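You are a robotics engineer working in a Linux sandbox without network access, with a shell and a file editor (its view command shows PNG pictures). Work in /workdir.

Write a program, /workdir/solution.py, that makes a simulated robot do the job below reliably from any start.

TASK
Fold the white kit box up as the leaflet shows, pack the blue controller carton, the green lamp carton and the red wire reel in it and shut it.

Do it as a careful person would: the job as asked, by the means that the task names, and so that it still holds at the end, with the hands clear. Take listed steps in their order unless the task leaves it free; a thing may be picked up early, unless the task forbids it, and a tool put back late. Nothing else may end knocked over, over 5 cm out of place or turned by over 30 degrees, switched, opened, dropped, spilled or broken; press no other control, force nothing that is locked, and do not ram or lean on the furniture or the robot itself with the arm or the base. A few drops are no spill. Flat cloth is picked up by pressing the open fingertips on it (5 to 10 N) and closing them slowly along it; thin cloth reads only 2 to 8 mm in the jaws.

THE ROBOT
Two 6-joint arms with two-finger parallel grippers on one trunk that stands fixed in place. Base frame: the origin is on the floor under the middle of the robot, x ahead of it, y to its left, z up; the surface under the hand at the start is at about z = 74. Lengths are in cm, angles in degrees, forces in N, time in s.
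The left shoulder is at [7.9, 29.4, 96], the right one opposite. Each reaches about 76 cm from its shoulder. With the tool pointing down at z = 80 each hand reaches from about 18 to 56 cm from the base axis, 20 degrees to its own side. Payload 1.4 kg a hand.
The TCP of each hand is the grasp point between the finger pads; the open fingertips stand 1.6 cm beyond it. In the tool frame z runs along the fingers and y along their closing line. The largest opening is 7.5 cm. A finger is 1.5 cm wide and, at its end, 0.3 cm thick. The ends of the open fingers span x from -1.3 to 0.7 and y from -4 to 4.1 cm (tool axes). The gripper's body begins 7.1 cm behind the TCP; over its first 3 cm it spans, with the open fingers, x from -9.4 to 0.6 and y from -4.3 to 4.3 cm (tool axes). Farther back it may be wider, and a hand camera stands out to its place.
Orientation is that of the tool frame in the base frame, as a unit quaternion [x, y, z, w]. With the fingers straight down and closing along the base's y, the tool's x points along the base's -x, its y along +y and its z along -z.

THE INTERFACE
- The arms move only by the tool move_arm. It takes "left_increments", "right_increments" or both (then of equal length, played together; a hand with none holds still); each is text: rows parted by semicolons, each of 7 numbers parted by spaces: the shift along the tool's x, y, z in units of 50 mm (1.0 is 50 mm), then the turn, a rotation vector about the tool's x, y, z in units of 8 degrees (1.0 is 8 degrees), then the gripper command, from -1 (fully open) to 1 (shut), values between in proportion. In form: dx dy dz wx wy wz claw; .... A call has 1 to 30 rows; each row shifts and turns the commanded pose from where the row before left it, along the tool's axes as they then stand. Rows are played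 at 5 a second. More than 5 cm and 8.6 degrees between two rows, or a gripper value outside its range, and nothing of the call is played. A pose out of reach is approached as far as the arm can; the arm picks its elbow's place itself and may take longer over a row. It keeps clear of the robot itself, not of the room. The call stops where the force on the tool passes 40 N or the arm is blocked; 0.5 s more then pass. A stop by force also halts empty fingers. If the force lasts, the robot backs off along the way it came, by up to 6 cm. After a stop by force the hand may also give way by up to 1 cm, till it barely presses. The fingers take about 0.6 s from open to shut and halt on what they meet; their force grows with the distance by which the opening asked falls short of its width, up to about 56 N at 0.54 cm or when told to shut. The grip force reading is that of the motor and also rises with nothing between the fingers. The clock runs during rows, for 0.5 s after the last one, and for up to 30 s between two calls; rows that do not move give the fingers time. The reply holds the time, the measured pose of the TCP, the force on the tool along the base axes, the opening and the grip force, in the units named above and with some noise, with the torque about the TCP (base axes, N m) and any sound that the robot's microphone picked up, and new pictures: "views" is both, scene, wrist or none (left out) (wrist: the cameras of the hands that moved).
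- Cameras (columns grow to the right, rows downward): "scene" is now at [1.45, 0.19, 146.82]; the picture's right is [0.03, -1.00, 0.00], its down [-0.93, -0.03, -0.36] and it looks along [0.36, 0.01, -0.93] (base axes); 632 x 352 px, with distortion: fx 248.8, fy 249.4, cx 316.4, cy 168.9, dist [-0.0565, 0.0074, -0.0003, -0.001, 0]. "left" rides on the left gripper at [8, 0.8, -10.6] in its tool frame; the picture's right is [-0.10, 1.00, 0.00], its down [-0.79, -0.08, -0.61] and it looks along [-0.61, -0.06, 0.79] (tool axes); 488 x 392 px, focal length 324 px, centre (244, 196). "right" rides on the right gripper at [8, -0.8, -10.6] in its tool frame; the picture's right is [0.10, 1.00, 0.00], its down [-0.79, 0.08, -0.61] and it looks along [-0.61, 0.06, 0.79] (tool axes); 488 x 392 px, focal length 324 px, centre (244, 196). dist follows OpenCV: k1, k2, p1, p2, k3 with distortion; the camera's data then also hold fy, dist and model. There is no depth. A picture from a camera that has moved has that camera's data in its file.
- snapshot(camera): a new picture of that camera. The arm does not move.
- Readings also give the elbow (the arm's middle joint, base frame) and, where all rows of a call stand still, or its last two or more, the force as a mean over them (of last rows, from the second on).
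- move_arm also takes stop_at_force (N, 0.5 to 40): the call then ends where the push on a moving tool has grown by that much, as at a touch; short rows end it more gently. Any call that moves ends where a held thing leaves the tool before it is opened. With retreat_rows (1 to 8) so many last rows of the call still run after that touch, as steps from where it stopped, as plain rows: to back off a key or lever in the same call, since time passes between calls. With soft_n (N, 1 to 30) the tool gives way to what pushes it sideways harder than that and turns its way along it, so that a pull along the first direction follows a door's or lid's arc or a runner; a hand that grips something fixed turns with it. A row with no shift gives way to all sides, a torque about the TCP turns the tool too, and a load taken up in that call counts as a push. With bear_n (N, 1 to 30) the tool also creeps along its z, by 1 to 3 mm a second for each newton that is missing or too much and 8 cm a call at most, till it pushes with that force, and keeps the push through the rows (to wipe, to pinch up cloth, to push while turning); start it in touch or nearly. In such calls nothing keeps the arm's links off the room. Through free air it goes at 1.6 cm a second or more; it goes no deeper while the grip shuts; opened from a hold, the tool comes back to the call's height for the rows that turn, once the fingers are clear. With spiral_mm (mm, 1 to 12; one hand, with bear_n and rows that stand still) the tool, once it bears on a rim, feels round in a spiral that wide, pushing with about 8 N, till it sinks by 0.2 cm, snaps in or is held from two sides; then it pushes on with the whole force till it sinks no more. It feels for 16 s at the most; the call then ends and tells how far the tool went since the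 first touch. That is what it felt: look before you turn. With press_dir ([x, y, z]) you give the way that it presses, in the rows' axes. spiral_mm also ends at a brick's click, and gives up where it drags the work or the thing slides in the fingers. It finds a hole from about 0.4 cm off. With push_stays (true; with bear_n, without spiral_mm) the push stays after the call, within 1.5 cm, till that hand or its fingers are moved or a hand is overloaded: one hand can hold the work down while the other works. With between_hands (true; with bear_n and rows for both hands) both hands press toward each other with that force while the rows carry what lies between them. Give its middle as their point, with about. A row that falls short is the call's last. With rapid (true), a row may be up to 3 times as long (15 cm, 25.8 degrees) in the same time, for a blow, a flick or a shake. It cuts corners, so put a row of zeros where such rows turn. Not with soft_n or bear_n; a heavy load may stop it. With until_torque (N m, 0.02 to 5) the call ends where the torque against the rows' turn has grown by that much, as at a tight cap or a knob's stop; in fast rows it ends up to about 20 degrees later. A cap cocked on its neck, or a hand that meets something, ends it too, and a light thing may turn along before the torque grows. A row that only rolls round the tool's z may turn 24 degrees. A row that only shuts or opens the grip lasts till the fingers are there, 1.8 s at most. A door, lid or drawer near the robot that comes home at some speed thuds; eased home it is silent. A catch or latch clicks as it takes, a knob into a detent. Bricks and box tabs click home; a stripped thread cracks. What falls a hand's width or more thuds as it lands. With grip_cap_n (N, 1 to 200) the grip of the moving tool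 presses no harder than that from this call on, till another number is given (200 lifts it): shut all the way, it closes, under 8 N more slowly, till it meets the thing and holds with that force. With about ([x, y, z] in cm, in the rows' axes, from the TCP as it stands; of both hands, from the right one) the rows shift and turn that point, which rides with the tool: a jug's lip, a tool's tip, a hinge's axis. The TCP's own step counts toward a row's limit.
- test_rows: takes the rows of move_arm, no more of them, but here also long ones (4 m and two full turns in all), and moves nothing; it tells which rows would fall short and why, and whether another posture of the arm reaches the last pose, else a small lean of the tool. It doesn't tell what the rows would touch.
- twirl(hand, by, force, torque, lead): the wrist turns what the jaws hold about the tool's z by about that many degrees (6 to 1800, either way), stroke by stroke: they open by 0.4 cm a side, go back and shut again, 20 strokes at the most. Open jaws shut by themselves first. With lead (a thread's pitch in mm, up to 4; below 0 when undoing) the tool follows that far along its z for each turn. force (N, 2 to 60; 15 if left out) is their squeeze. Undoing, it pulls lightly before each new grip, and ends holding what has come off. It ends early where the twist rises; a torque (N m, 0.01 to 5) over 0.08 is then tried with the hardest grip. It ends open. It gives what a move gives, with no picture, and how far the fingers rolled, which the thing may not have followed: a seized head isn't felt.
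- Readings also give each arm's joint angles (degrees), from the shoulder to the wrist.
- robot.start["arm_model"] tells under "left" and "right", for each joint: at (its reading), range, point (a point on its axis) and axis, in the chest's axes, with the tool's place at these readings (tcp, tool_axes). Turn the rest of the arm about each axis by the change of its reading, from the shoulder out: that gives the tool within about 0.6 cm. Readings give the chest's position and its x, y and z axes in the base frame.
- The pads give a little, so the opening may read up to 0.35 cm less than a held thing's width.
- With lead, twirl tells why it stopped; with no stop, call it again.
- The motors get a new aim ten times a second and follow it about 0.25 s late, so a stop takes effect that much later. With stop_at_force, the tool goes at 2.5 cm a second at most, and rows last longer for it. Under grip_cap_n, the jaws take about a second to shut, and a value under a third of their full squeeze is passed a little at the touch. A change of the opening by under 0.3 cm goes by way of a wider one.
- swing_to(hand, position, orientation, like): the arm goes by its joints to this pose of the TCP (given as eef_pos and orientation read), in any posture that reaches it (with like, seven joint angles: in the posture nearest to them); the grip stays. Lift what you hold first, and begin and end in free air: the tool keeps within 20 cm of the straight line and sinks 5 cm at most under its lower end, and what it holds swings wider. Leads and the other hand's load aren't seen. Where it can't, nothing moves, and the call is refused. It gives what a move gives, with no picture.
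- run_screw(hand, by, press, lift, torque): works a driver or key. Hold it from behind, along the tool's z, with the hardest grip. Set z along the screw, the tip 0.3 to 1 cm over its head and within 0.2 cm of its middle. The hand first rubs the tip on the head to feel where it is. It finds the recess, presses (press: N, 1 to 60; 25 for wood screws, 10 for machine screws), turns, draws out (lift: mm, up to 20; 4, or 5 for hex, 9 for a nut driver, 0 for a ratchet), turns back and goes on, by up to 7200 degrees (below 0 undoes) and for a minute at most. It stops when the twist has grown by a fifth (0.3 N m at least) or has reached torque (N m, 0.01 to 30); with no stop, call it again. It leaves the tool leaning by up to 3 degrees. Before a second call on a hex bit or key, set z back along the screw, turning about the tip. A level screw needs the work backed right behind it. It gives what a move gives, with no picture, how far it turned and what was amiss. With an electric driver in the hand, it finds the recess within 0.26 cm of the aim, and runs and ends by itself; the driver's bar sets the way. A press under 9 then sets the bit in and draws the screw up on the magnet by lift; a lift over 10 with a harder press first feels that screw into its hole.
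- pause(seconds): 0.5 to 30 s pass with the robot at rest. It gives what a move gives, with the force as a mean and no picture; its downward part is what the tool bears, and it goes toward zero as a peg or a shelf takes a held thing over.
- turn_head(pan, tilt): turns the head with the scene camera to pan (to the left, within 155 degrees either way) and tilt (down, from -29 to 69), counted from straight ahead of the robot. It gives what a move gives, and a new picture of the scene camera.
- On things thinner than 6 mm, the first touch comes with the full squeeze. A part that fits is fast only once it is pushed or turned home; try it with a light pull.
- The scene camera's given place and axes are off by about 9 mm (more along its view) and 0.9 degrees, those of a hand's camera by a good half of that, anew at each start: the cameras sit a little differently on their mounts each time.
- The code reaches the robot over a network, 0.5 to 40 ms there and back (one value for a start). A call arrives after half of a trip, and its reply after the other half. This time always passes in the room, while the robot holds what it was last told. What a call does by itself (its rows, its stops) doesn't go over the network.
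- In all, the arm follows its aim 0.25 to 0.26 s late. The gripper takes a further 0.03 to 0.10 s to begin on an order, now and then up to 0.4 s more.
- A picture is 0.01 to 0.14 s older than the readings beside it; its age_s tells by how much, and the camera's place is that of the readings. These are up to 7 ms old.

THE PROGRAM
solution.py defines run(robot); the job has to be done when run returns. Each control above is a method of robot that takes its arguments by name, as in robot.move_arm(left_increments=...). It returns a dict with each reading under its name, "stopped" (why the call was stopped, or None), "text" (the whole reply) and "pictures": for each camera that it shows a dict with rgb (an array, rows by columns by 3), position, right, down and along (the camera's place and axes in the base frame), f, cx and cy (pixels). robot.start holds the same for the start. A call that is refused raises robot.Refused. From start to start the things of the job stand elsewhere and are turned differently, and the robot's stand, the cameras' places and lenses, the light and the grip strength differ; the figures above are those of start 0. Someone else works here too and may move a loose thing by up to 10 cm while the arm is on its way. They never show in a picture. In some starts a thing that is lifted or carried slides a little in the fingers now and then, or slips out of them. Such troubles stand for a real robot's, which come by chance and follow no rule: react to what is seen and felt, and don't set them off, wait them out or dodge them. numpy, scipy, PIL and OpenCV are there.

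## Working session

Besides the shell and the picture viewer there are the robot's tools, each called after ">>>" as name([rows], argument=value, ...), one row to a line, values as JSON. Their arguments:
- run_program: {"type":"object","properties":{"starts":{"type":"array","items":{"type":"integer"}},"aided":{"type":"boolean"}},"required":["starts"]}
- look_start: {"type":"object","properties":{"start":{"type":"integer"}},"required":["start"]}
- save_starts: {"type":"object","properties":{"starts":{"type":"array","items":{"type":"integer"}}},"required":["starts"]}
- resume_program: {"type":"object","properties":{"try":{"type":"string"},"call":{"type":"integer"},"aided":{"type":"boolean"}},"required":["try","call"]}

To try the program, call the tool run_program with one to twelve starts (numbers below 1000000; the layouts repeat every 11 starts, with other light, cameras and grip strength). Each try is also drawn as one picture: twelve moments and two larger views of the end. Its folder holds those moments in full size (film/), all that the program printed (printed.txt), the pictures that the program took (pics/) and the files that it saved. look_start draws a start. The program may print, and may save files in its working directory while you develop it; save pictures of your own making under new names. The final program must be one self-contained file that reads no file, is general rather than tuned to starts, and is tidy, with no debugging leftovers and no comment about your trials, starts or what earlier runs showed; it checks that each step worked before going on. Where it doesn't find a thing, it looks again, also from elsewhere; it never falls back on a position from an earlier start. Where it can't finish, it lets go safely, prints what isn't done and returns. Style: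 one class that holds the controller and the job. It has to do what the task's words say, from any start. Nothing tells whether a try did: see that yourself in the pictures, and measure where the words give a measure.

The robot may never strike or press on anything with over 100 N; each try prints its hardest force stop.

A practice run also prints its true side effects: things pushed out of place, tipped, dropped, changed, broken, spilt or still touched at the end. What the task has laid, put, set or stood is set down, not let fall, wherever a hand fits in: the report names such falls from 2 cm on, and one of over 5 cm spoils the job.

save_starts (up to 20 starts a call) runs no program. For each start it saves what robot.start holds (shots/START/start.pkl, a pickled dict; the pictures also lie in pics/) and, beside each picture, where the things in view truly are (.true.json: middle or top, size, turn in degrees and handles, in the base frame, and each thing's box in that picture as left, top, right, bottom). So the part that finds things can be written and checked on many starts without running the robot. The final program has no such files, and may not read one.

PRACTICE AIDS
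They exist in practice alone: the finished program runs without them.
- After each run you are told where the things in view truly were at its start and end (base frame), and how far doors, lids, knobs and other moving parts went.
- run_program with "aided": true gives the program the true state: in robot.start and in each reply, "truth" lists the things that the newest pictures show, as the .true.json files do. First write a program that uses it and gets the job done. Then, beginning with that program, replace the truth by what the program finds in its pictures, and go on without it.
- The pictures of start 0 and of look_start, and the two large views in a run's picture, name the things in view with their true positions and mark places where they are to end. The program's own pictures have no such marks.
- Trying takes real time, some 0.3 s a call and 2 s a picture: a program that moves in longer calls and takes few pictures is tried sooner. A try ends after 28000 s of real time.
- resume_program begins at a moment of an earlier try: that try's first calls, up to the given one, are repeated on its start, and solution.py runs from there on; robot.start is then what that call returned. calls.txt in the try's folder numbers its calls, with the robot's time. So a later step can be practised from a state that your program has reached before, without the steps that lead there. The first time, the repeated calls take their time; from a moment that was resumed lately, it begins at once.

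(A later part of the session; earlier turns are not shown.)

>>> resume_program(try="059_start2", call=511, aided=true)

```text
start 2: the program ran to its end; ended at 1499 s after 389 calls; force stops 0; side effects: kit box roll is still touched; kit box lid is still touched; kit box flap is still touched; picture: runs/060_start2/film.png
truly, at the start (base frame, cm): white kit box middle [37.2, 7.1, 74.1], turned -94.0 degrees; blue controller carton middle [22.4, 28.5, 74.9], turned -149.0 degrees; white kit box inside top [37.4, 7.1, 74.3], turned -94.0 degrees; green lamp carton middle [21.4, -28.6, 74.9], turned -104.0 degrees; red wire reel middle [54.5, -27.0, 74.9], turned -81.0 degrees; white kit box front wall middle [28.0, 7.7, 74.1], turned to -0.0 degrees (shut 90.0, open 0.0); white kit box wall top middle [25.1, 7.8, 74.1], turned to -0.0 degrees (shut 90.0, open 0.0); white kit box left front ear middle [28.7, 18.8, 74.1], turned to -0.0 degrees (shut 90.0, open 0.0); white kit box inner wall middle [22.3, 8.0, 74.1], turned to -0.0 degrees (shut 90.0, open 0.0); white kit box right front ear middle [27.3, -3.5, 74.1], turned to -0.0 degrees (shut 90.0, open 0.0); white kit box right side middle [36.5, -4.1, 74.1], turned to -0.0 degrees (shut 90.0, open 0.0); white kit box left side middle [37.9, 18.3, 74.1], turned to -0.0 degrees (shut 90.0, open 0.0); white kit box back wall middle [46.4, 6.5, 74.1], turned to -0.0 degrees (shut 90.0, open 0.0); white kit box right back ear middle [45.7, -4.7, 74.1], turned to 0.0 degrees (shut 90.0, open 0.0); white kit box left back ear middle [47.1, 17.7, 74.1], turned to 0.0 degrees (shut 90.0, open 0.0); white kit box lid middle [55.1, 6.0, 74.1], turned to -0.0 degrees (shut 90.0, open 0.0)
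truly, at the end (base frame, cm): white kit box middle [34.8, -0.4, 74.1], turned 178.0 degrees; blue controller carton middle [38.6, -1.0, 75.2], turned 89.0 degrees; white kit box inside top [34.8, -0.6, 74.3], turned 178.0 degrees; green lamp carton middle [31.9, 1.7, 75.2], turned 179.0 degrees; red wire reel middle [31.3, -3.0, 75.2], turned -70.0 degrees; white kit box lid middle [34.8, -1.7, 82.4], turned to 58.5 degrees (shut 90.0, open 0.0); white kit box wall top middle [35.0, 5.8, 79.3], turned to 78.8 degrees (shut 90.0, open 0.0); white kit box lid flap middle [35.0, 4.7, 83.8], turned to 86.8 degrees (shut 90.0, open 0.0); white kit box inner wall middle [35.0, 5.5, 76.9], turned to 100.3 degrees (shut 90.0, open 0.0); white kit box front wall middle [35.0, 6.2, 76.7], turned to 90.5 degrees (shut 90.0, open 0.0); white kit box back wall middle [34.7, -7.0, 76.7], turned to 90.7 degrees (shut 90.0, open 0.0); white kit box right lid wing middle [26.6, -0.3, 80.9], turned to 89.8 degrees (shut 90.0, open 0.0); white kit box left lid wing middle [43.0, -0.7, 80.9], turned to 89.9 degrees (shut 90.0, open 0.0); white kit box right back ear middle [28.8, -6.4, 76.7], turned to 93.3 degrees (shut 90.0, open 0.0); white kit box left back ear middle [40.5, -6.7, 76.7], turned to 93.0 degrees (shut 90.0, open 0.0); white kit box right side middle [26.1, -0.2, 76.7], turned to 88.7 degrees (shut 90.0, open 0.0)
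truly, parts that move: white kit box front wall turns from 90 (shut) to 0 (open) degrees: -0 at the start, -0.2 to 90.6 on the way, 90.5 at the end; white kit box wall top turns from 90 (shut) to 0 (open) degrees: -0 at the start, -1.1 to 84.8 on the way, 78.8 at the end; white kit box left front ear turns from 90 (shut) to 0 (open) degrees: -0 at the start, -0 to 103.2 on the way, 89.6 at the end; white kit box inner wall turns from 90 (shut) to 0 (open) degrees: -0 at the start, -0 to 110.4 on the way, 100.3 at the end; white kit box right front ear turns from 90 (shut) to 0 (open) degrees: -0 at the start, -0 to 95.7 on the way, 89.7 at the end; white kit box right side turns from 90 (shut) to 0 (open) degrees: -0 at the start, -0 to 88.8 on the way, 88.7 at the end; white kit box left side turns from 90 (shut) to 0 (open) degrees: -0 at the start, -0 to 92 on the way, 90 at the end; white kit box back wall turns from 90 (shut) to 0 (open) degrees: -0 at the start, -0.6 to 90.7 on the way, 90.7 at the end
FAILED the right hand was stopped: out of reach
```

```bash
cd /workdir; grep -E "look|item|MARK|TROUBLE|FAILED|!" runs/060_start2/log.txt | cut -c1-175; tail -42 runs/060_start2/log.txt | cut -c1-150
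```

```text
512 look  0.82 box [  36.8    0.9 -179.6] err [ 0.6 -0.4 -0.6] FW=87 WT=79 IW=100 RS=89 RF=90 RB=88 LS=94(89) LF=90 LB=86
516 look r 0.83 box [  36.9    0.9 -179.7] err [ 0.7 -0.4 -0.7] FW=86(90) WT=79 IW=100 RS=89 RF=90 RB=88 LS=94(89) LF=90 LB=86
539 look r 0.82 box [  36.9    1.3 -179.2] err [ 0.6 -0.4 -0.2] FW=86(90) WT=79 IW=100 FL=17 RS=89 RF=90 RB=89 LS=94(89) LF=90 LB=86
544 look l 0.83 box [  36.9    1.2 -179.3] err [ 0.6 -0.5 -0.3] FW=86(90) WT=79 IW=100 FL=18 RS=89 RF=90 RB=90 LS=94(89) LF=90 LB=86
566 look r 0.75 box [  36.7    1.2 -179.5] err [ 0.6 -0.3 -0.5] FW=86(90) WT=79 IW=100 FL=63(59) RS=89 RF=90 RB=90 LS=93(89) LF=90 LB=86
568 MARK 7 fold the flap clock 996.2 real 64
569 look  0.77 box [  36.7    1.2 -179.4] err [ 0.6 -0.3 -0.4] FW=87(90) WT=79 IW=100 FL=63(59) RS=89 RF=90 RB=90 LS=94(89) LF=90 LB=86
570 item blue s [33.1 37.5  2.3] err [ 0.9 -0.2  0.3]
570 item gree s [ 33.3 -38.1   4.1] err [ 0.5 -0.4  2.1]
570 item red  s None 
572 item red  s [ 43.1 -38.    0. ] err [ 0.5 -0.4  0. ]
577 look r 0.68 box [  36.8    1.2 -179.7] err [ 0.7 -0.3 -0.7] FW=87 WT=80 IW=101 FL=63(59) RS=88 RF=90 RB=90 LS=93(89) LF=90 LB=87
585 look  0.69 box [  47.9    0.4 -268.8] err [ 0.6 -0.3 -0.8] FW=88 WT=80 IW=101 FL=63(59) RS=91 RF=90 RB=89 LS=94(90) LF=90 LB=87
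589 look l 0.70 box [  47.8    0.4 -268.6] err [ 0.5 -0.3 -0.6] FW=87 WT=80 IW=101 FL=64(59) RS=91 RF=90 RB=89 LS=93(90) LF=90 LB=87
609 look l 0.69 box [  47.9    0.4 -268.3] err [ 0.6 -0.3 -0.3] FW=87 WT=80 IW=101 FL=64(59) RS=91 RF=90 RB=89 RW=17 LS=93(90) LF=90 LB=87
614 look r 0.70 box [  47.9    0.4 -268.5] err [ 0.6 -0.3 -0.5] FW=88 WT=80 IW=101 FL=65(59) RS=93(89) RF=90 RB=89 RW=18 LS=92 LF=90 LB=86
640 look l 0.70 box [  47.8    0.3 -268.1] err [ 0.6 -0.3 -0.1] FW=88 WT=80 IW=101 FL=64(59) RS=93(89) RF=90 RB=90 RW=92 LS=94(90) LF=90 LB=86
642 MARK 8 fold the right wing clock 1113.2 real 154
643 look  0.69 box [  47.8    0.3 -268. ] err [ 0.6 -0.3  0. ] FW=88 WT=80 IW=101 FL=65(59) RS=93(89) RF=90 RB=90 RW=93 LS=94(90) LF=90 LB=86
647 look r 0.68 box [  47.8    0.3 -268.3] err [ 0.6 -0.3 -0.3] FW=88 WT=80 IW=101 FL=64(59) RS=93(89) RF=90 RB=90 RW=93 LS=93(90) LF=90 LB=86
668 look r 0.68 box [  48.     0.1 -268.8] err [ 0.6 -0.3 -0.8] FW=88 WT=80 IW=100 FL=64(59) RS=93(89) RF=90 RB=90 RW=94 LS=93(90) LF=90 LB=86 LW=7
672 look r 0.67 box [  48.     0.1 -268.9] err [ 0.6 -0.3 -0.9] FW=88 WT=80 IW=100 FL=64(59) RS=93(89) RF=90 RB=90 RW=95(92) LS=92(90) LF=90 LB=86 LW=7
695 look r 0.66 box [  48.3    0.4 -269.8] err [ 0.5 -0.3 -0.8] FW=87 WT=80 IW=100 FL=64(59) RS=93(89) RF=90 RB=90 RW=96(92) LS=92 LF=90 LB=86 LW=16(21)
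700 look l 0.66 box [  48.3    0.5 -269.5] err [ 0.5 -0.2 -0.5] FW=87 WT=80 IW=100 FL=64(59) RS=93(89) RF=90 RB=90 RW=95(92) LS=92(90) LF=90 LB=86 LW=18(21)
725 look r 0.71 box [  48.3    0.4 -269.8] err [ 0.6 -0.3 -0.8] FW=88 WT=79 IW=100 FL=64(59) RS=93(89) RF=90 RB=90 RW=95(92) LS=93(90) LF=90 LB=86 LW=90
727 MARK 9 fold the left wing clock 1234.4 real 244
728 look  0.65 box [  48.3    0.4 -269.7] err [ 0.6 -0.3 -0.7] FW=88 WT=79 IW=100 FL=64(59) RS=93(89) RF=90 RB=90 RW=96(92) LS=93(90) LF=90 LB=86 LW=91
729 item blue s [33.1 37.5  2.3] err [ 0.9 -0.2  0.3]
729 item gree s [ 33.3 -38.1   5. ] err [ 0.5 -0.4  3. ]
729 item red  s None 
731 item red  s [ 43.1 -38.    0. ] err [ 0.5 -0.4  0. ]
736 look r 0.60 box [  48.4    0.3 -270. ] err [ 0.7 -0.4 -1. ] FW=89 WT=79 IW=100 FL=64(59) RS=92(89) RF=90 RB=88 RW=96(92) LS=92 LF=90 LB=86 LW=92
744 look  0.84 box [  35.5    1.5 -180.9] err [ 0.4 -0.3  0.1] FW=88 WT=79 IW=100 FL=63(59) RS=92(89) RF=90 RB=88 RW=96(92) LS=93 LF=90 LB=86 LW=93(90)
745 item blue s [33.1 37.5  2.3] err [ 0.9 -0.2  0.3]
745 item gree s [ 33.3 -38.1   4.8] err [ 0.5 -0.4  2.8]
745 item red  s None 
747 item red  s [ 43.1 -38.    0. ] err [ 0.5 -0.4  0. ]
751 item blue l [33.2 37.8  1.9] err [ 1.   0.1 -0.1]
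759 look l 0.67 box [  35.6    1.5 -181. ] err [ 0.5 -0.3  0. ] FW=88 WT=79 IW=100 FL=62(59) RS=91 RF=90 RB=88 RW=95(92) LS=93 LF=90 LB=86 LW=94(90)
761 item blue l [39.6  1.2 89.1] err [ 0.7 -0.  -0.9]
768 item blue l [39.4  0.9 88.9] err [ 0.5 -0.3 -1.1]
770 MARK 10 pack the blue controller carton clock 1303.0 real 294
771 look  0.84 box [  35.6    1.5 -180.9] err [ 0.5 -0.3  0.1] FW=88 WT=79 IW=100 FL=61(59) RS=90 RF=90 RB=88 RW=94 LS=94(90) LF=90 LB=85 LW=95(90)
772 item gree s [ 33.3 -38.1   4.8] err [ 0.5 -0.4  2.8]
772 item red  s None 
774 item red  s [ 43.1 -38.    0. ] err [ 0.5 -0.4  0. ]
778 item gree r [ 33.3 -38.1   1.7] err [ 0.5 -0.4 -0.3]
786 look r 0.72 box [  35.8    1.5 -181.5] err [ 0.7 -0.3 -0.5] FW=89 WT=80 IW=100 FL=61(59) RS=89 RF=90 RB=88 RW=94 LS=94(90) LF=90 LB=86 LW=95(90)
788 item gree r [32.3  3.8 -1.8] err [ 0.7 -0.3 -1.8]
795 item gree r [32.9  3.6 -1.8] err [ 0.8 -0.3 -0.8]
797 MARK 11 pack the green lamp carton clock 1340.4 real 320
798 look  0.82 box [  35.7    1.5 -181.1] err [ 0.6 -0.3 -0.1] FW=88 WT=80 IW=100 FL=61 RS=89 RF=90 RB=88 RW=93 LS=95(90) LF=90 LB=85 LW=96(90)
799 item red  s None 
801 item red  s [ 43.1 -38.    0. ] err [ 0.5 -0.4  0. ]
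805 item red  r [ 43.  -38.1   0. ] err [ 0.4 -0.5  0. ]
813 look r 0.56 box [  35.7    1.5 -181.3] err [ 0.6 -0.3 -0.3] FW=89 WT=80 IW=100 FL=61 RS=89 RF=90 RB=88 RW=93 LS=95(90) LF=90 LB=85 LW=96(90)
815 item red  r [32.  -0.6  0. ] err [ 0.6 -0.2  0. ]
822 item red  r [32.3 -1.2  0. ] err [ 0.7 -0.3  0. ]
824 MARK 12 pack the red wire reel clock 1379.8 real 346
825 look  0.83 box [  35.7    1.6 -181.1] err [ 0.6 -0.2 -0.1] FW=89 WT=80 IW=100 FL=60 RS=89 RF=90 RB=88 RW=93 LS=95(90) LF=90 LB=85 LW=96(90)
829 look l 0.76 box [  35.7    1.6 -181.1] err [ 0.6 -0.2 -0.1] FW=89 WT=80 IW=100 FL=60 RS=89 RF=90 RB=89 RW=92 LS=95(90) LF=90 LB=84 LW=96(90)
847 look r 0.58 box [ 35.7   0.7 178.2] err [ 0.7 -0.3 -0.8] FW=88 WT=80 IW=100 BW=15 FL=60 RS=89 RF=90 RB=89 RW=92 LS=95(90) LF=90 LB=85 LW=96(90)
860 look r 0.70 box [ 35.6   0.6 178.7] err [ 0.7 -0.2 -0.3] FW=88 WT=80 IW=100 BW=17 FL=59 RS=89 RF=90 RB=88 RW=91 LS=95(90) LF=90 LB=85 LW=96(90)
873 look r 0.68 box [ 35.6   0.4 178.7] err [ 0.7 -0.3 -0.3] FW=88 WT=81 IW=100 BW=17 FL=58 RS=89 RF=90 RB=88 RW=91 LS=95(90) LF=90 LB=85 LW=96(90)
900   ! right hand out of reach, approached as far as the arm can: row 1 (row 1: the arm would meet the other arm; short by 0.4 cm and 0.0 degrees)
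900 TROUBLE the right hand was stopped: out of reach ['shut_lid', 'tuck', 'follow', 'go']
900 FAILED RuntimeError(Trouble('the right hand was stopped: out of reach')) [('<lambda>', 1649), ('persist', 61), ('persist', 561), ('logged', 59)]
861 lift_lid/travel r[ 8.3 17.   9.7] F[-2 -2  0] w3.5 BW=17 FL=59 LW=90 RW=90 B34.9,0.8,179 t0
862 lift_lid/settle r[ 8.3 16.9  8.7] F[-1  0  1] w3.5 BW=17 FL=59 LW=90 RW=90 B34.9,0.8,179 t0
863 lift_lid/settle r[ 8.3 17.2  8.3] F[ 0 -1  0] w3.5 BW=17 FL=59 LW=90 RW=90 B34.9,0.8,179 t0
864 shut_lid/lift_lid r[ 8.3 17.1  5.2] F[0 0 1] w3.5 BW=17 FL=59 LW=90 RW=90 B34.9,0.8,179 t0
865 lift_lid/grip r[ 8.2 17.1  5. ] F[ 0 -1  1] w0.3 BW=17 FL=59 LW=90 RW=90 B34.9,0.8,179 t0
866 shut_lid/lift_lid r[ 8.2 11.7 11.1] F[ 1  4 -2] w0.3 BW=47 LID=-3 FL=59 LW=90 RW=89 B34.9,0.8,179 t7
867 shut_lid/lift_lid l[ 0.2 -6.8  5.2] F[-1 -5 17] w0.0 r[ 8.3 11.8 11.1] F[1 2 0] w0.3 BW=46 LID=-2 FL=59 LW=90 RW=89 B34.9,0.8,179 t7
868 shut_lid/lift_lid r[ 8.1 15.5  7. ] F[-2 -2  1] w0.3 BW=26 LID=8 FL=59 LW=90 RW=90 B34.9,0.7,179 t0
869 lift_lid/grip r[ 8.1 15.8  7. ] F[-1  0  0] w3.0 BW=17 FL=59 LW=90 RW=90 B34.9,0.7,179 t0
870 shut_lid/lift_lid BW=17 FL=59 LW=90 RW=90 B34.9,0.7,179 t0
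873 look r 0.68 box [ 35.6   0.4 178.7] err [ 0.7 -0.3 -0.3] FW=88 WT=81 IW=100 BW=17 FL=58 RS=89 RF=90 RB=88 RW=91 LS=95(90) LF=90 LB=85 LW=96(90)
874 shut_lid/swing_lid r[-0.  30.1 11.9] F[ 2 -1  1] w0.0 BW=17 FL=59 LW=90 RW=90 B34.9,0.7,179 t0
875 shut_lid/swing_lid r[ 0.2 21.4  1.6] F[-1  6  1] w0.0 BW=19 FL=60 LW=90 RW=90 B34.9,0.7,179 t0
876 shut_lid/swing_lid r[-0.  13.7 10.9] F[ 0  2 -1] w0.0 BW=53 LID=9 FL=59 LW=90 RW=90 B34.9,0.7,179 t0
877 swing_lid/follow r[ 0.2 11.1 11.9] F[ 1  1 -1] w0.0 BW=65 LID=9 FL=59 LW=90 RW=90 B34.9,0.7,179 t0
878 swing_lid/follow r[-0.   8.6 11.9] F[3 2 0] w0.0 BW=76 LID=9 FL=59 LW=90 RW=90 B34.9,0.7,179 t0
879 swing_lid/follow r[-0.3  6.5 11.7] F[3 2 0] w0.0 BW=86 LID=9 FL=59 LW=90 RW=90 B34.9,0.7,179 t0
880 swing_lid/follow r[-0.2  5.4 11.8] F[3 2 0] w0.0 BW=90 LID=10 FL=59 LW=90 RW=90 B34.9,0.7,179 t0
881 swing_lid/follow r[-0.2  4.5 11.4] F[2 3 2] w0.0 BW=90 LID=19 FL=59 LW=90 RW=90 B34.9,0.7,179 t0
882 swing_lid/follow r[-0.1  3.1 10.8] F[3 3 1] w0.0 BW=90 LID=31 FL=59 LW=90 RW=90 B34.9,0.7,179 t0
883 swing_lid/follow r[ 0.1  2.9 10.1] F[1 3 2] w0.0 BW=90 LID=36 FL=59 LW=90 RW=90 B34.9,0.7,179 t0
884 swing_lid/follow r[0.3 2.2 9.1] F[0 2 3] w0.0 BW=90 LID=48 FL=59 LW=90 RW=90 B34.9,0.7,179 t0
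885 shut_lid/tuck l[ -0.1 -10.2   8.2] F[ 0  1 -2] w0.0 BW=90 LID=49 FL=59 LW=90 RW=90 B34.9,0.7,179 t0
886 tuck/follow r[0.3 2.1 8.4] F[3 3 2] w0.0 BW=90 LID=54 FL=59 LW=90 RW=90 B34.9,0.7,179 t0
887 tuck/settle l[ 0.2 -9.1  8.3] F[ 4 -1  1] w0.0 BW=90 LID=55 FL=59 LW=90 RW=90 B34.9,0.7,179 t0
888 tuck/settle l[-0.1 -9.   8.5] F[ 3 -1  0] w0.0 BW=90 LID=55 FL=59 LW=90 RW=90 B34.9,0.7,179 t0
889 tuck/follow l[ 0.2 -7.6  7.3] F[2 0 0] w0.0 BW=90 LID=55 FL=59 LW=90 RW=90 B34.9,0.7,179 t0
890 tuck/follow l[ 0.2 -7.1  6.5] F[ 3 -1  1] w0.0 BW=90 LID=55 FL=62 LW=90 RW=90 B34.9,0.7,179 t0
891 tuck/follow l[ 0.2 -6.6  5.7] F[ 0 -3  1] w0.0 BW=90 LID=55 FL=75 LW=90 RW=90 B34.9,0.7,179 t0
892 tuck/follow l[ 0.2 -6.1  5.4] F[  3 -10  10] w0.0 BW=90 LID=55 FL=83 LW=90 RW=90 B34.9,0.7,179 t0
893 tuck/follow l[ 0.3 -4.9  5.3] F[  2 -13  16] w0.0 BW=90 LID=58 FL=86 LW=90 RW=90 B34.8,-0.4,178 t0
894 tuck/follow r[0.4 2.8 8. ] F[ 3  8 11] w0.0 BW=90 LID=58 FL=86 LW=90 RW=90 B34.8,-0.4,178 t0
895 tuck/follow r[0.5 2.7 8. ] F[ 2 12 15] w0.0 BW=90 LID=58 FL=86 LW=90 RW=90 B34.8,-0.4,178 t0
896 tuck/follow r[0.5 2.7 8. ] F[ 1 15 16] w0.0 BW=90 LID=58 FL=86 LW=90 RW=90 B34.8,-0.4,178 t0
897 tuck/follow r[0.5 2.6 7.9] F[ 2 16 21] w0.0 BW=91 LID=58 FL=87 LW=90 RW=90 B34.8,-0.4,178 t0
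898 tuck/follow r[0.5 2.5 7.9] F[-2 20 30] w0.0 BW=91 LID=58 FL=87 LW=90 RW=90 B34.8,-0.4,178 t0
899 tuck/follow r[0.5 2.5 7.9] F[-1 21 32] w0.0 BW=91 LID=58 FL=87 LW=90 RW=90 B34.8,-0.4,178 t0
900   ! right hand out of reach, approached as far as the arm can: row 1 (row 1: the arm would meet the other arm; short by 0.4 cm and 0.0 degrees)
900 tuck/follow r[0.5 2.5 7.8] F[ 0 21 31] w0.0 BW=91 LID=58 FL=87 LW=90 RW=90 B34.8,-0.4,178 t0
900 TROUBLE the right hand was stopped: out of reach ['shut_lid', 'tuck', 'follow', 'go']
900 <lambda> r[0.5 2.5 7.8] F[ 0 21 31] w0.0 BW=91 LID=58 FL=87 LW=90 RW=90 B34.8,-0.4,178 t0
900 FAILED RuntimeError(Trouble('the right hand was stopped: out of reach')) [('<lambda>', 1649), ('persist', 61), ('persist', 561), ('logged', 59)]
```

```bash
cd /workdir
tail -32 runs/045*/log.txt | cut -c1-130; awk '$1>=826 && $1<=848' runs/060_start2/log.txt | cut -c1-140
```

```text
586 free r [-0.6 30.2 10.8] [ 1. -1.  1.] w0.0 box 38.2 2.3 74.1 y-178 t0 FL=63
587 under r [-0. 21.  2.] [-3.  1. -1.] w0.0 box 38.2 2.3 74.1 y-178 t0 BW=22 FL=63
588 flank r [-0.2 13.7 10.8] [ 0.  1. -2.] w0.0 box 38.2 2.3 74.1 y-178 t0 BW=53 LID=9 FL=63
589 arc 0 e=[-0.1  0.1] r [ 0.1 11.  11.7] [ 0.  1. -1.] w0.0 box 38.2 2.3 74.1 y-178 t0 BW=66 LID=9 FL=63
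590 arc 1 e=[-0.   0.3] r [ 0.   8.5 11.7] [-3.  1. -0.] w0.0 box 38.2 2.3 74.1 y-178 t0 BW=77 LID=9 FL=63
591 arc 2 e=[0.4 0.2] r [-0.4  6.6 11.5] [ 3.  3. -0.] w0.0 box 38.2 2.3 74.1 y-178 t0 BW=87 LID=8 FL=63
592 arc 3 e=[0.3 0.3] r [-0.3  5.4 11.6] [2. 3. 2.] w0.0 box 38.2 2.3 74.1 y-178 t0 BW=90 LID=12 FL=63
593 arc 4 e=[0.2 0.1] r [-0.2  4.3 11.3] [1. 4. 1.] w0.0 box 38.2 2.2 74.1 y-178 t0 BW=90 LID=22 FL=63
594 arc 5 e=[0.1 0.1] r [-0.1  3.2 10.7] [4. 3. 2.] w0.0 box 38.2 2.2 74.1 y-178 t0 BW=90 LID=33 FL=63
595 arc 6 e=[-0.3 -0.3] r [ 0.3  2.9 10. ] [1. 3. 3.] w0.0 box 38.2 2.2 74.1 y-178 t0 BW=90 LID=39 FL=63
598 shut 0 e=[-0.4 -0.2] r [0.4 2.4 8.8] [5. 4. 2.] w0.0 box 38.2 2.2 74.1 y-178 t0 BW=90 LID=51 FL=63
TUCK 598
599 holder off l [-0.1 -9.9  8.4] [ 1.  0. -2.] w0.0 box 38.2 2.2 74.1 y-178 t0 BW=90 LID=52 FL=63
600 shut 0 e=[-0.2 -0. ] r [0.2 1.9 8.2] [3. 2. 2.] w0.0 box 38.2 2.2 74.1 y-178 t0 BW=90 LID=57 FL=63
602 ready l [-0.2 -9.1  8.4] [ 1. -1.  1.] w0.0 box 38.2 2.2 74.1 y-178 t0 BW=90 LID=57 FL=63
603 tuck 0 e=[0. 0.] l [-0.  -7.7  7.4] [ 2. -2.  1.] w0.0 box 38.2 2.2 74.1 y-178 t0 BW=90 LID=57 FL=63
604 tuck 1 e=[ 0. -0.] l [-0.  -7.2  6.7] [ 3. -2.  1.] w0.0 box 38.2 2.2 74.1 y-178 t0 BW=90 LID=57 FL=63
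605 tuck 2 e=[-0.   0.1] l [ 0.  -6.6  5.9] [ 2. -2.  1.] w0.0 box 38.2 2.2 74.1 y-178 t0 BW=90 LID=57 FL=76
606 tuck 3 e=[-0.   0.2] l [ 0.  -5.8  5.6] [ 3. -6.  6.] w0.0 box 38.2 2.2 74.1 y-178 t0 BW=89 LID=57 FL=87
607 tuck 4 e=[ 0.  -0.2] l [-0.  -4.5  5.1] [ 2. -3.  1.] w0.0 box 38.2 2.2 74.1 y-178 t0 BW=88 LID=57 FL=106
609 shut 0 e=[-0.3 -0.3] r [0.3 1.9 8.1] [5. 4. 7.] w0.0 box 38.2 2.2 74.1 y-178 t0 BW=89 LID=58 FL=108
610 shut 1 e=[-0.3 -0.2] r [0.3 1.6 7.7] [ 2.  5. 10.] w0.0 box 38.2 2.2 74.1 y-178 t0 BW=90 LID=61 FL=112
611 shut 2 e=[-0.2 -0.1] r [0.2 1.4 7.2] [ 3.  6. 12.] w0.0 box 38.2 2.2 74.1 y-178 t0 BW=90 LID=67 FL=115
612 shut 3 e=[-0.2 -0.2] r [0.2 1.4 6.7] [-0.  7. 18.] w0.0 box 38.2 2.2 74.1 y-178 t0 BW=89 LID=74 FL=111
612 left l [-0.3 -4.9  4.8] [ 2. -4. -3.] w0.0 box 38.2 2.2 74.1 y-178 t0 BW=89 LID=74 FL=111
613 left off l [ -0.3 -14.   11.5] [-1.  1. -1.] w0.0 box 38.2 2.3 74.1 y-178 t0 BW=87 LID=84 FL=93
614 shut 0 e=[ 0.1 -0.2] r [-0.1  1.4  5.5] [4. 1. 3.] w0.0 box 38.2 2.3 74.1 y-178 t0 BW=88 LID=92 FL=87
615 shut 1 e=[-0.  -0.1] r [0.  1.3 5.2] [3. 2. 7.] w0.0 box 38.2 2.3 74.1 y-178 t0 BW=88 LID=95 FL=85
616 shut 2 e=[ 0.  -0.1] r [-0.   1.3  5.1] [ 1.  2. 11.] w0.0 box 38.2 2.3 74.1 y-178 t0 BW=88 LID=95 FL=85
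617 down r [0.  1.2 5.1] [ 3.  2. 11.] w0.0 box 38.2 2.3 74.1 y-178 t0 BW=88 LID=95 FL=85
618 off r [-0.8  1.4  9.8] [-1.  0. -3.] w0.0 box 38.3 2.3 74.1 y-178 t0 BW=88 LID=95 FL=85
621 end r [ 6.9 33.7 15.8] [-2. -1. -1.] w0.0 box 38.3 2.3 74.1 y-178 t0 BW=88 LID=95 FL=85
826 approach/travel l[ 0.2 -7.4 10.8] F[2 0 1] w0.0 FL=59 LW=90 RW=92 B35.1,1.8,179 t0
829 look l 0.76 box [  35.7    1.6 -181.1] err [ 0.6 -0.2 -0.1] FW=89 WT=80 IW=100 FL=60 RS=89 RF=90 RB=89 RW=92 LS=95(90) LF=90 LB=84 LW=96
830 hold/settle l[ 0.1 -6.2  6.3] F[1 0 2] w0.0 FL=59 LW=90 RW=92 B35.1,1.8,179 t0
831 hold/settle l[-0.  -6.2  6.3] F[ 1  0 -1] w0.0 FL=59 LW=90 RW=92 B35.1,1.8,179 t0
832 hold/press l[ 0.2 -6.3  5.3] F[ 1 -2  4] w0.0 FL=59 LW=90 RW=92 B35.1,1.8,179 t0
833 hold/press l[ 0.2 -6.3  5. ] F[ 0 -6 25] w0.0 FL=59 LW=90 RW=92 B35.1,1.8,179 t0
834 shut_lid/hold l[ 0.3 -6.2  5.2] F[-1 -9 21] w0.0 FL=59 LW=90 RW=92 B35.1,1.8,179 t0
835 lift_lid/travel r[ 8.3 18.   6.6] F[0 0 2] w3.5 FL=59 LW=90 RW=92 B35.0,1.7,179 t0
836 lift_lid/settle r[ 8.3 18.1  5.5] F[1 0 2] w3.5 FL=59 LW=90 RW=92 B35.0,1.7,179 t0
837 lift_lid/settle r[ 8.4 18.2  5.1] F[1 0 2] w3.5 FL=59 LW=90 RW=92 B35.0,1.7,179 t0
838 shut_lid/lift_lid r[ 8.2 18.2  1.7] F[ 0 -1  2] w3.5 FL=59 LW=90 RW=92 B35.0,1.7,179 t0
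839 lift_lid/grip r[ 8.1 18.1  1.7] F[-1 -1  2] w0.3 FL=59 LW=90 RW=90 B35.0,1.7,179 t0
840 shut_lid/lift_lid r[ 8.2 11.8 11. ] F[ 2  4 -3] w0.3 BW=46 FL=59 LW=90 RW=90 B35.0,1.2,180 t7
841 shut_lid/lift_lid l[ 0.4 -6.1  5.1] F[ 0 -7 21] w0.0 r[ 8.3 11.8 11. ] F[ 1  4 -2] w0.3 BW=47 FL=59 LW=90 RW=90 B35.0,1.1,179 t7
842 shut_lid/lift_lid r[ 8.2 15.4  7.1] F[ 0 -2  2] w0.3 BW=29 LID=9 FL=59 LW=90 RW=90 B35.0,1.0,179 t0
843 lift_lid/grip r[ 8.1 15.6  7.1] F[ 0 -1  0] w3.0 BW=15 FL=59 LW=90 RW=90 B35.0,1.0,179 t0
844 shut_lid/lift_lid BW=15 FL=59 LW=90 RW=90 B35.0,1.0,179 t0
847 look r 0.58 box [ 35.7   0.7 178.2] err [ 0.7 -0.3 -0.8] FW=88 WT=80 IW=100 BW=15 FL=60 RS=89 RF=90 RB=89 RW=92 LS=95(90) LF=90 LB=85 LW
848 lift_lid/travel r[ 8.4 17.1  9.4] F[-2 -2  0] w3.5 BW=15 FL=59 LW=90 RW=90 B35.0,1.0,179 t0
```

```bash
cd /workdir && wc -l src/*.py && cat solution.py && cat dev/harness.py
```

```text
Robot plate edge x~16.6 (with margin), top z~83; check is in the READING frame. Fingers (open) must stay x>17, camera x>13. Near items: press-drag outward first.
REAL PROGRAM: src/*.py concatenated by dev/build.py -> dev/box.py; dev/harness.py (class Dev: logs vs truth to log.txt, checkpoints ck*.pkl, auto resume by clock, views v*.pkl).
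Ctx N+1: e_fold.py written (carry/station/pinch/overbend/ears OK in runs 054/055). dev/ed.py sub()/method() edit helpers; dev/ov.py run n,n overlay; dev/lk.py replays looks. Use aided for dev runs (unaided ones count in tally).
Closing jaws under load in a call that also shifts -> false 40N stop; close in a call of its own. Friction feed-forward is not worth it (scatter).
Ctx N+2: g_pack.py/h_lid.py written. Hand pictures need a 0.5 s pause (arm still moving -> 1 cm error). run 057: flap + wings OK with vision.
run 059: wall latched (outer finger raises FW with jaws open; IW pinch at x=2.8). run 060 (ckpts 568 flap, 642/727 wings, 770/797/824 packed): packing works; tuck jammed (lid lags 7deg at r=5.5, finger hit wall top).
  354 src/a_head.py
  235 src/b_motion.py
  376 src/c_vision.py
  170 src/d_items.py
  234 src/e_fold.py
  131 src/f_wall.py
   45 src/g_pack.py
   82 src/h_lid.py
   36 src/y_job.py
 1663 total
import sys; sys.path.insert(0,'/workdir/dev')
from harness import *
def run(robot):
    s=Dev(robot); s.verbose=True; s.strict=True; s.watch=['back wall','lid','flap','left wing','right wing']
    s.bend.update({'front wall':90,'wall top':79,'inner wall':100,'left front ear':90,'right front ear':90})
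    s.work()
"""dev wrapper: logs against truth, checkpoints and resume"""
import sys,glob,pickle,time,traceback,os
sys.path.insert(0,'/workdir/dev')
from box import *
np.set_printoptions(precision=2,suppress=True,linewidth=200)
SH={'left side':'LS','right side':'RS','left front ear':'LF','left back ear':'LB','right front ear':'RF','right back ear':'RB','front wall':'FW','wall top':'WT','inner wall':'IW','back wall':'BW','lid':'LID','left wing':'LW','right wing':'RW','flap':'FL'}
class Dev(KitBoxPacker):
    last={}; until=None; watch=(); verbose=False
    def __init__(s,robot):
        s.f=open('log.txt','a'); s.t0=time.time()
        if 'arm_model' in robot.start and robot.start['clock']<0.01:
            s.n=0; s.T={}; s.stage=0; super().__init__(robot); s.note(robot.start)
        else:
            key=(round(robot.start['clock'],1),tuple(robot.start['left_eef_pos']),tuple(robot.start['right_eef_pos'])); best=None
            for f in sorted(glob.glob('/workdir/runs/*/ck*.key')):
                k=pickle.load(open(f,'rb')); d=abs(k[0]-key[0])+norm(np.subtract(k[1],key[1]))+norm(np.subtract(k[2],key[2]))
                if best is None or d<=best[0]: best=d,f
            assert best[0]<0.6,best
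            s.__dict__.update(pickle.load(open(best[1][:-4]+'.pkl','rb'))); s.robot=robot; s.P('resumed',best); s.__dict__.setdefault('lead',{h:np.zeros(3) for h in HANDS}); s.__dict__.setdefault('loose',set(ITEMS)); s.__dict__.setdefault('working',{}); s.__dict__.setdefault('carrying',None); s.__dict__.setdefault('reel_end',None); s.bend={k:v*(abs(v)>3.9) for k,v in s.bend.items()}
    def P(s,*a): print(s.n,*a,file=s.f,flush=True)
    def note(s,r):
        for t in r.get('truth') or []:
            s.T[t['name'].replace('white kit box ','').replace('lid wing','wing').replace('lid flap','flap').replace('white kit box','box')]=t
    def call(s,control,**kw):
        r=super().call(control,**kw); s.last=kw; s.n+=1; s.note(r)
        if control!='snapshot':
            for l in r['text'].split('\n'):
                if not l.startswith(('clock','left_','right_','chest','head pan','left joints','right joints','stops so far')): s.P('  !',l[:170])
        if s.verbose and control!='snapshot' and kw.get('seconds')!=0.5: s.rep(sys._getframe(1).f_code.co_name)
        return r
    def rep(s,tag=''):
        st=[f.name for f in traceback.extract_stack() if f.filename.endswith('box.py') and f.name not in('call','play','move','go','persist')]
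        b=s.T.get('box'); t=' '
        for h in HANDS:
            p,R=s.pose(h); Rb=turn(Z,s.box[2])
            if p[2]<TABLE+14 and (h+'_increments' in s.last or 'seconds' in s.last or not s.verbose): t+='%s%s F%s w%.1f '%(h[0],((p-s.at(0,0,0))@Rb).round(1),(s.force(h)@Rb).round(0).astype(int),s.width(h))
        s.P('/'.join(st[-2:])+t+' '.join('%s=%.0f'%(SH[k],s.T[k]['now']) for k in s.watch if k in s.T and abs(s.T[k]['now'])>1.5),*(['B%.1f,%.1f,%d t%d'%(*b['centre'][:2],b['yaw'],b['tilt'])] if b else []))
    def view(s,name):
        v=super().view(name)
        pickle.dump(dict(name=v.name,p=v.p,R=v.R,lens=v.lens,dist=v.dist,mask=v.mask,rgb=v.rgb.astype(np.uint8),colours=s.colours[name],box=s.box,bend=dict(s.bend),T=dict(s.T)),open('v%04d.pkl'%s.n,'wb')); return v
    def compare(s):
        b=s.T.get('box')
        t='box %s'%s.box.round(1)+(' err %s'%vec(*(s.box[:2]-b['centre'][:2]),wrap(s.box[2]-b['yaw'])).round(1) if b else '')
        return t+' '+' '.join('%s=%.0f%s'%(SH[k],v,'(%.0f)'%s.T[k]['now'] if k in s.T and abs(v-s.T[k]['now'])>2.5 else '') for k,v in s.bend.items() if abs(v)>3 or abs(s.T.get(k,{'now':0})['now'])>3)
    def look(s,*a,**kw):
        f=super().look(*a,**kw); s.P('look',''.join(c[0] for c in a),'%.2f'%f.share,s.compare()); return f
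    def survey(s):
        super().survey(); s.P('survey',s.compare(),'edge',s.table_edge,'leaflet',s.leaflet)
    def calibrate(s):
        t=time.time(); super().calibrate(); s.P('calibrated',s.compare(),len(s.sightings[-1][1]),'tips',[len(v) for v in s.tips.values()],'%.0fs'%(time.time()-t),*[(s.nominal[h].at-s.arm[h].at).round(1) for h in HANDS])
    def find_item(s,view,name,height=0.):
        p=super().find_item(view,name,height); t=s.T.get(name)
        s.P('item',name[:4],view.name[0],None if p is None else p.round(1),'' if p is None or not t else 'err %s'%vec(*(p[:2]-t['centre'][:2]),0 if name==REEL else wrap(2*(p[2]-t['yaw']))/2).round(1)); return p
    def persist(s,action,*a,**kw):
        def logged(*a):
            try: return action(*a)
            except Trouble as e:
                s.P('TROUBLE',e,[f.name for f in traceback.extract_tb(e.__traceback__)][1:]); s.rep()
                if getattr(s,'strict',False): raise RuntimeError(e)
                raise
        return super().persist(logged,*a,**kw)
    def mark(s,tag):
        s.call('pause',seconds=0.5); s.P('MARK',tag,'clock',s.read['clock'],'real %.0f'%(time.time()-s.t0))
        pickle.dump((round(s.read['clock'],1),tuple(s.read['left_eef_pos']),tuple(s.read['right_eef_pos'])),open('ck%04d.key'%s.n,'wb'))
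        d={k:v for k,v in s.__dict__.items() if k not in('robot','f','t0','until','watch','verbose','strict')}; d['read']={k:v for k,v in s.read.items() if k not in('pictures','truth')}
        pickle.dump(d,open('ck%04d.pkl'%s.n,'wb'))
    def work(s):
        steps=s.steps()
        try:
            while s.stage<min(len(steps),s.until or 99):
                s.working={}; steps[s.stage][1](); s.stage+=1; s.mark('%d %s'%(s.stage,steps[s.stage-1][0]))
        except Exception as e:
            s.P('FAILED',repr(e)[:100],[(f.name,f.lineno) for f in traceback.extract_tb(e.__traceback__)][-4:]); print('FAILED',str(e)[:80])
```

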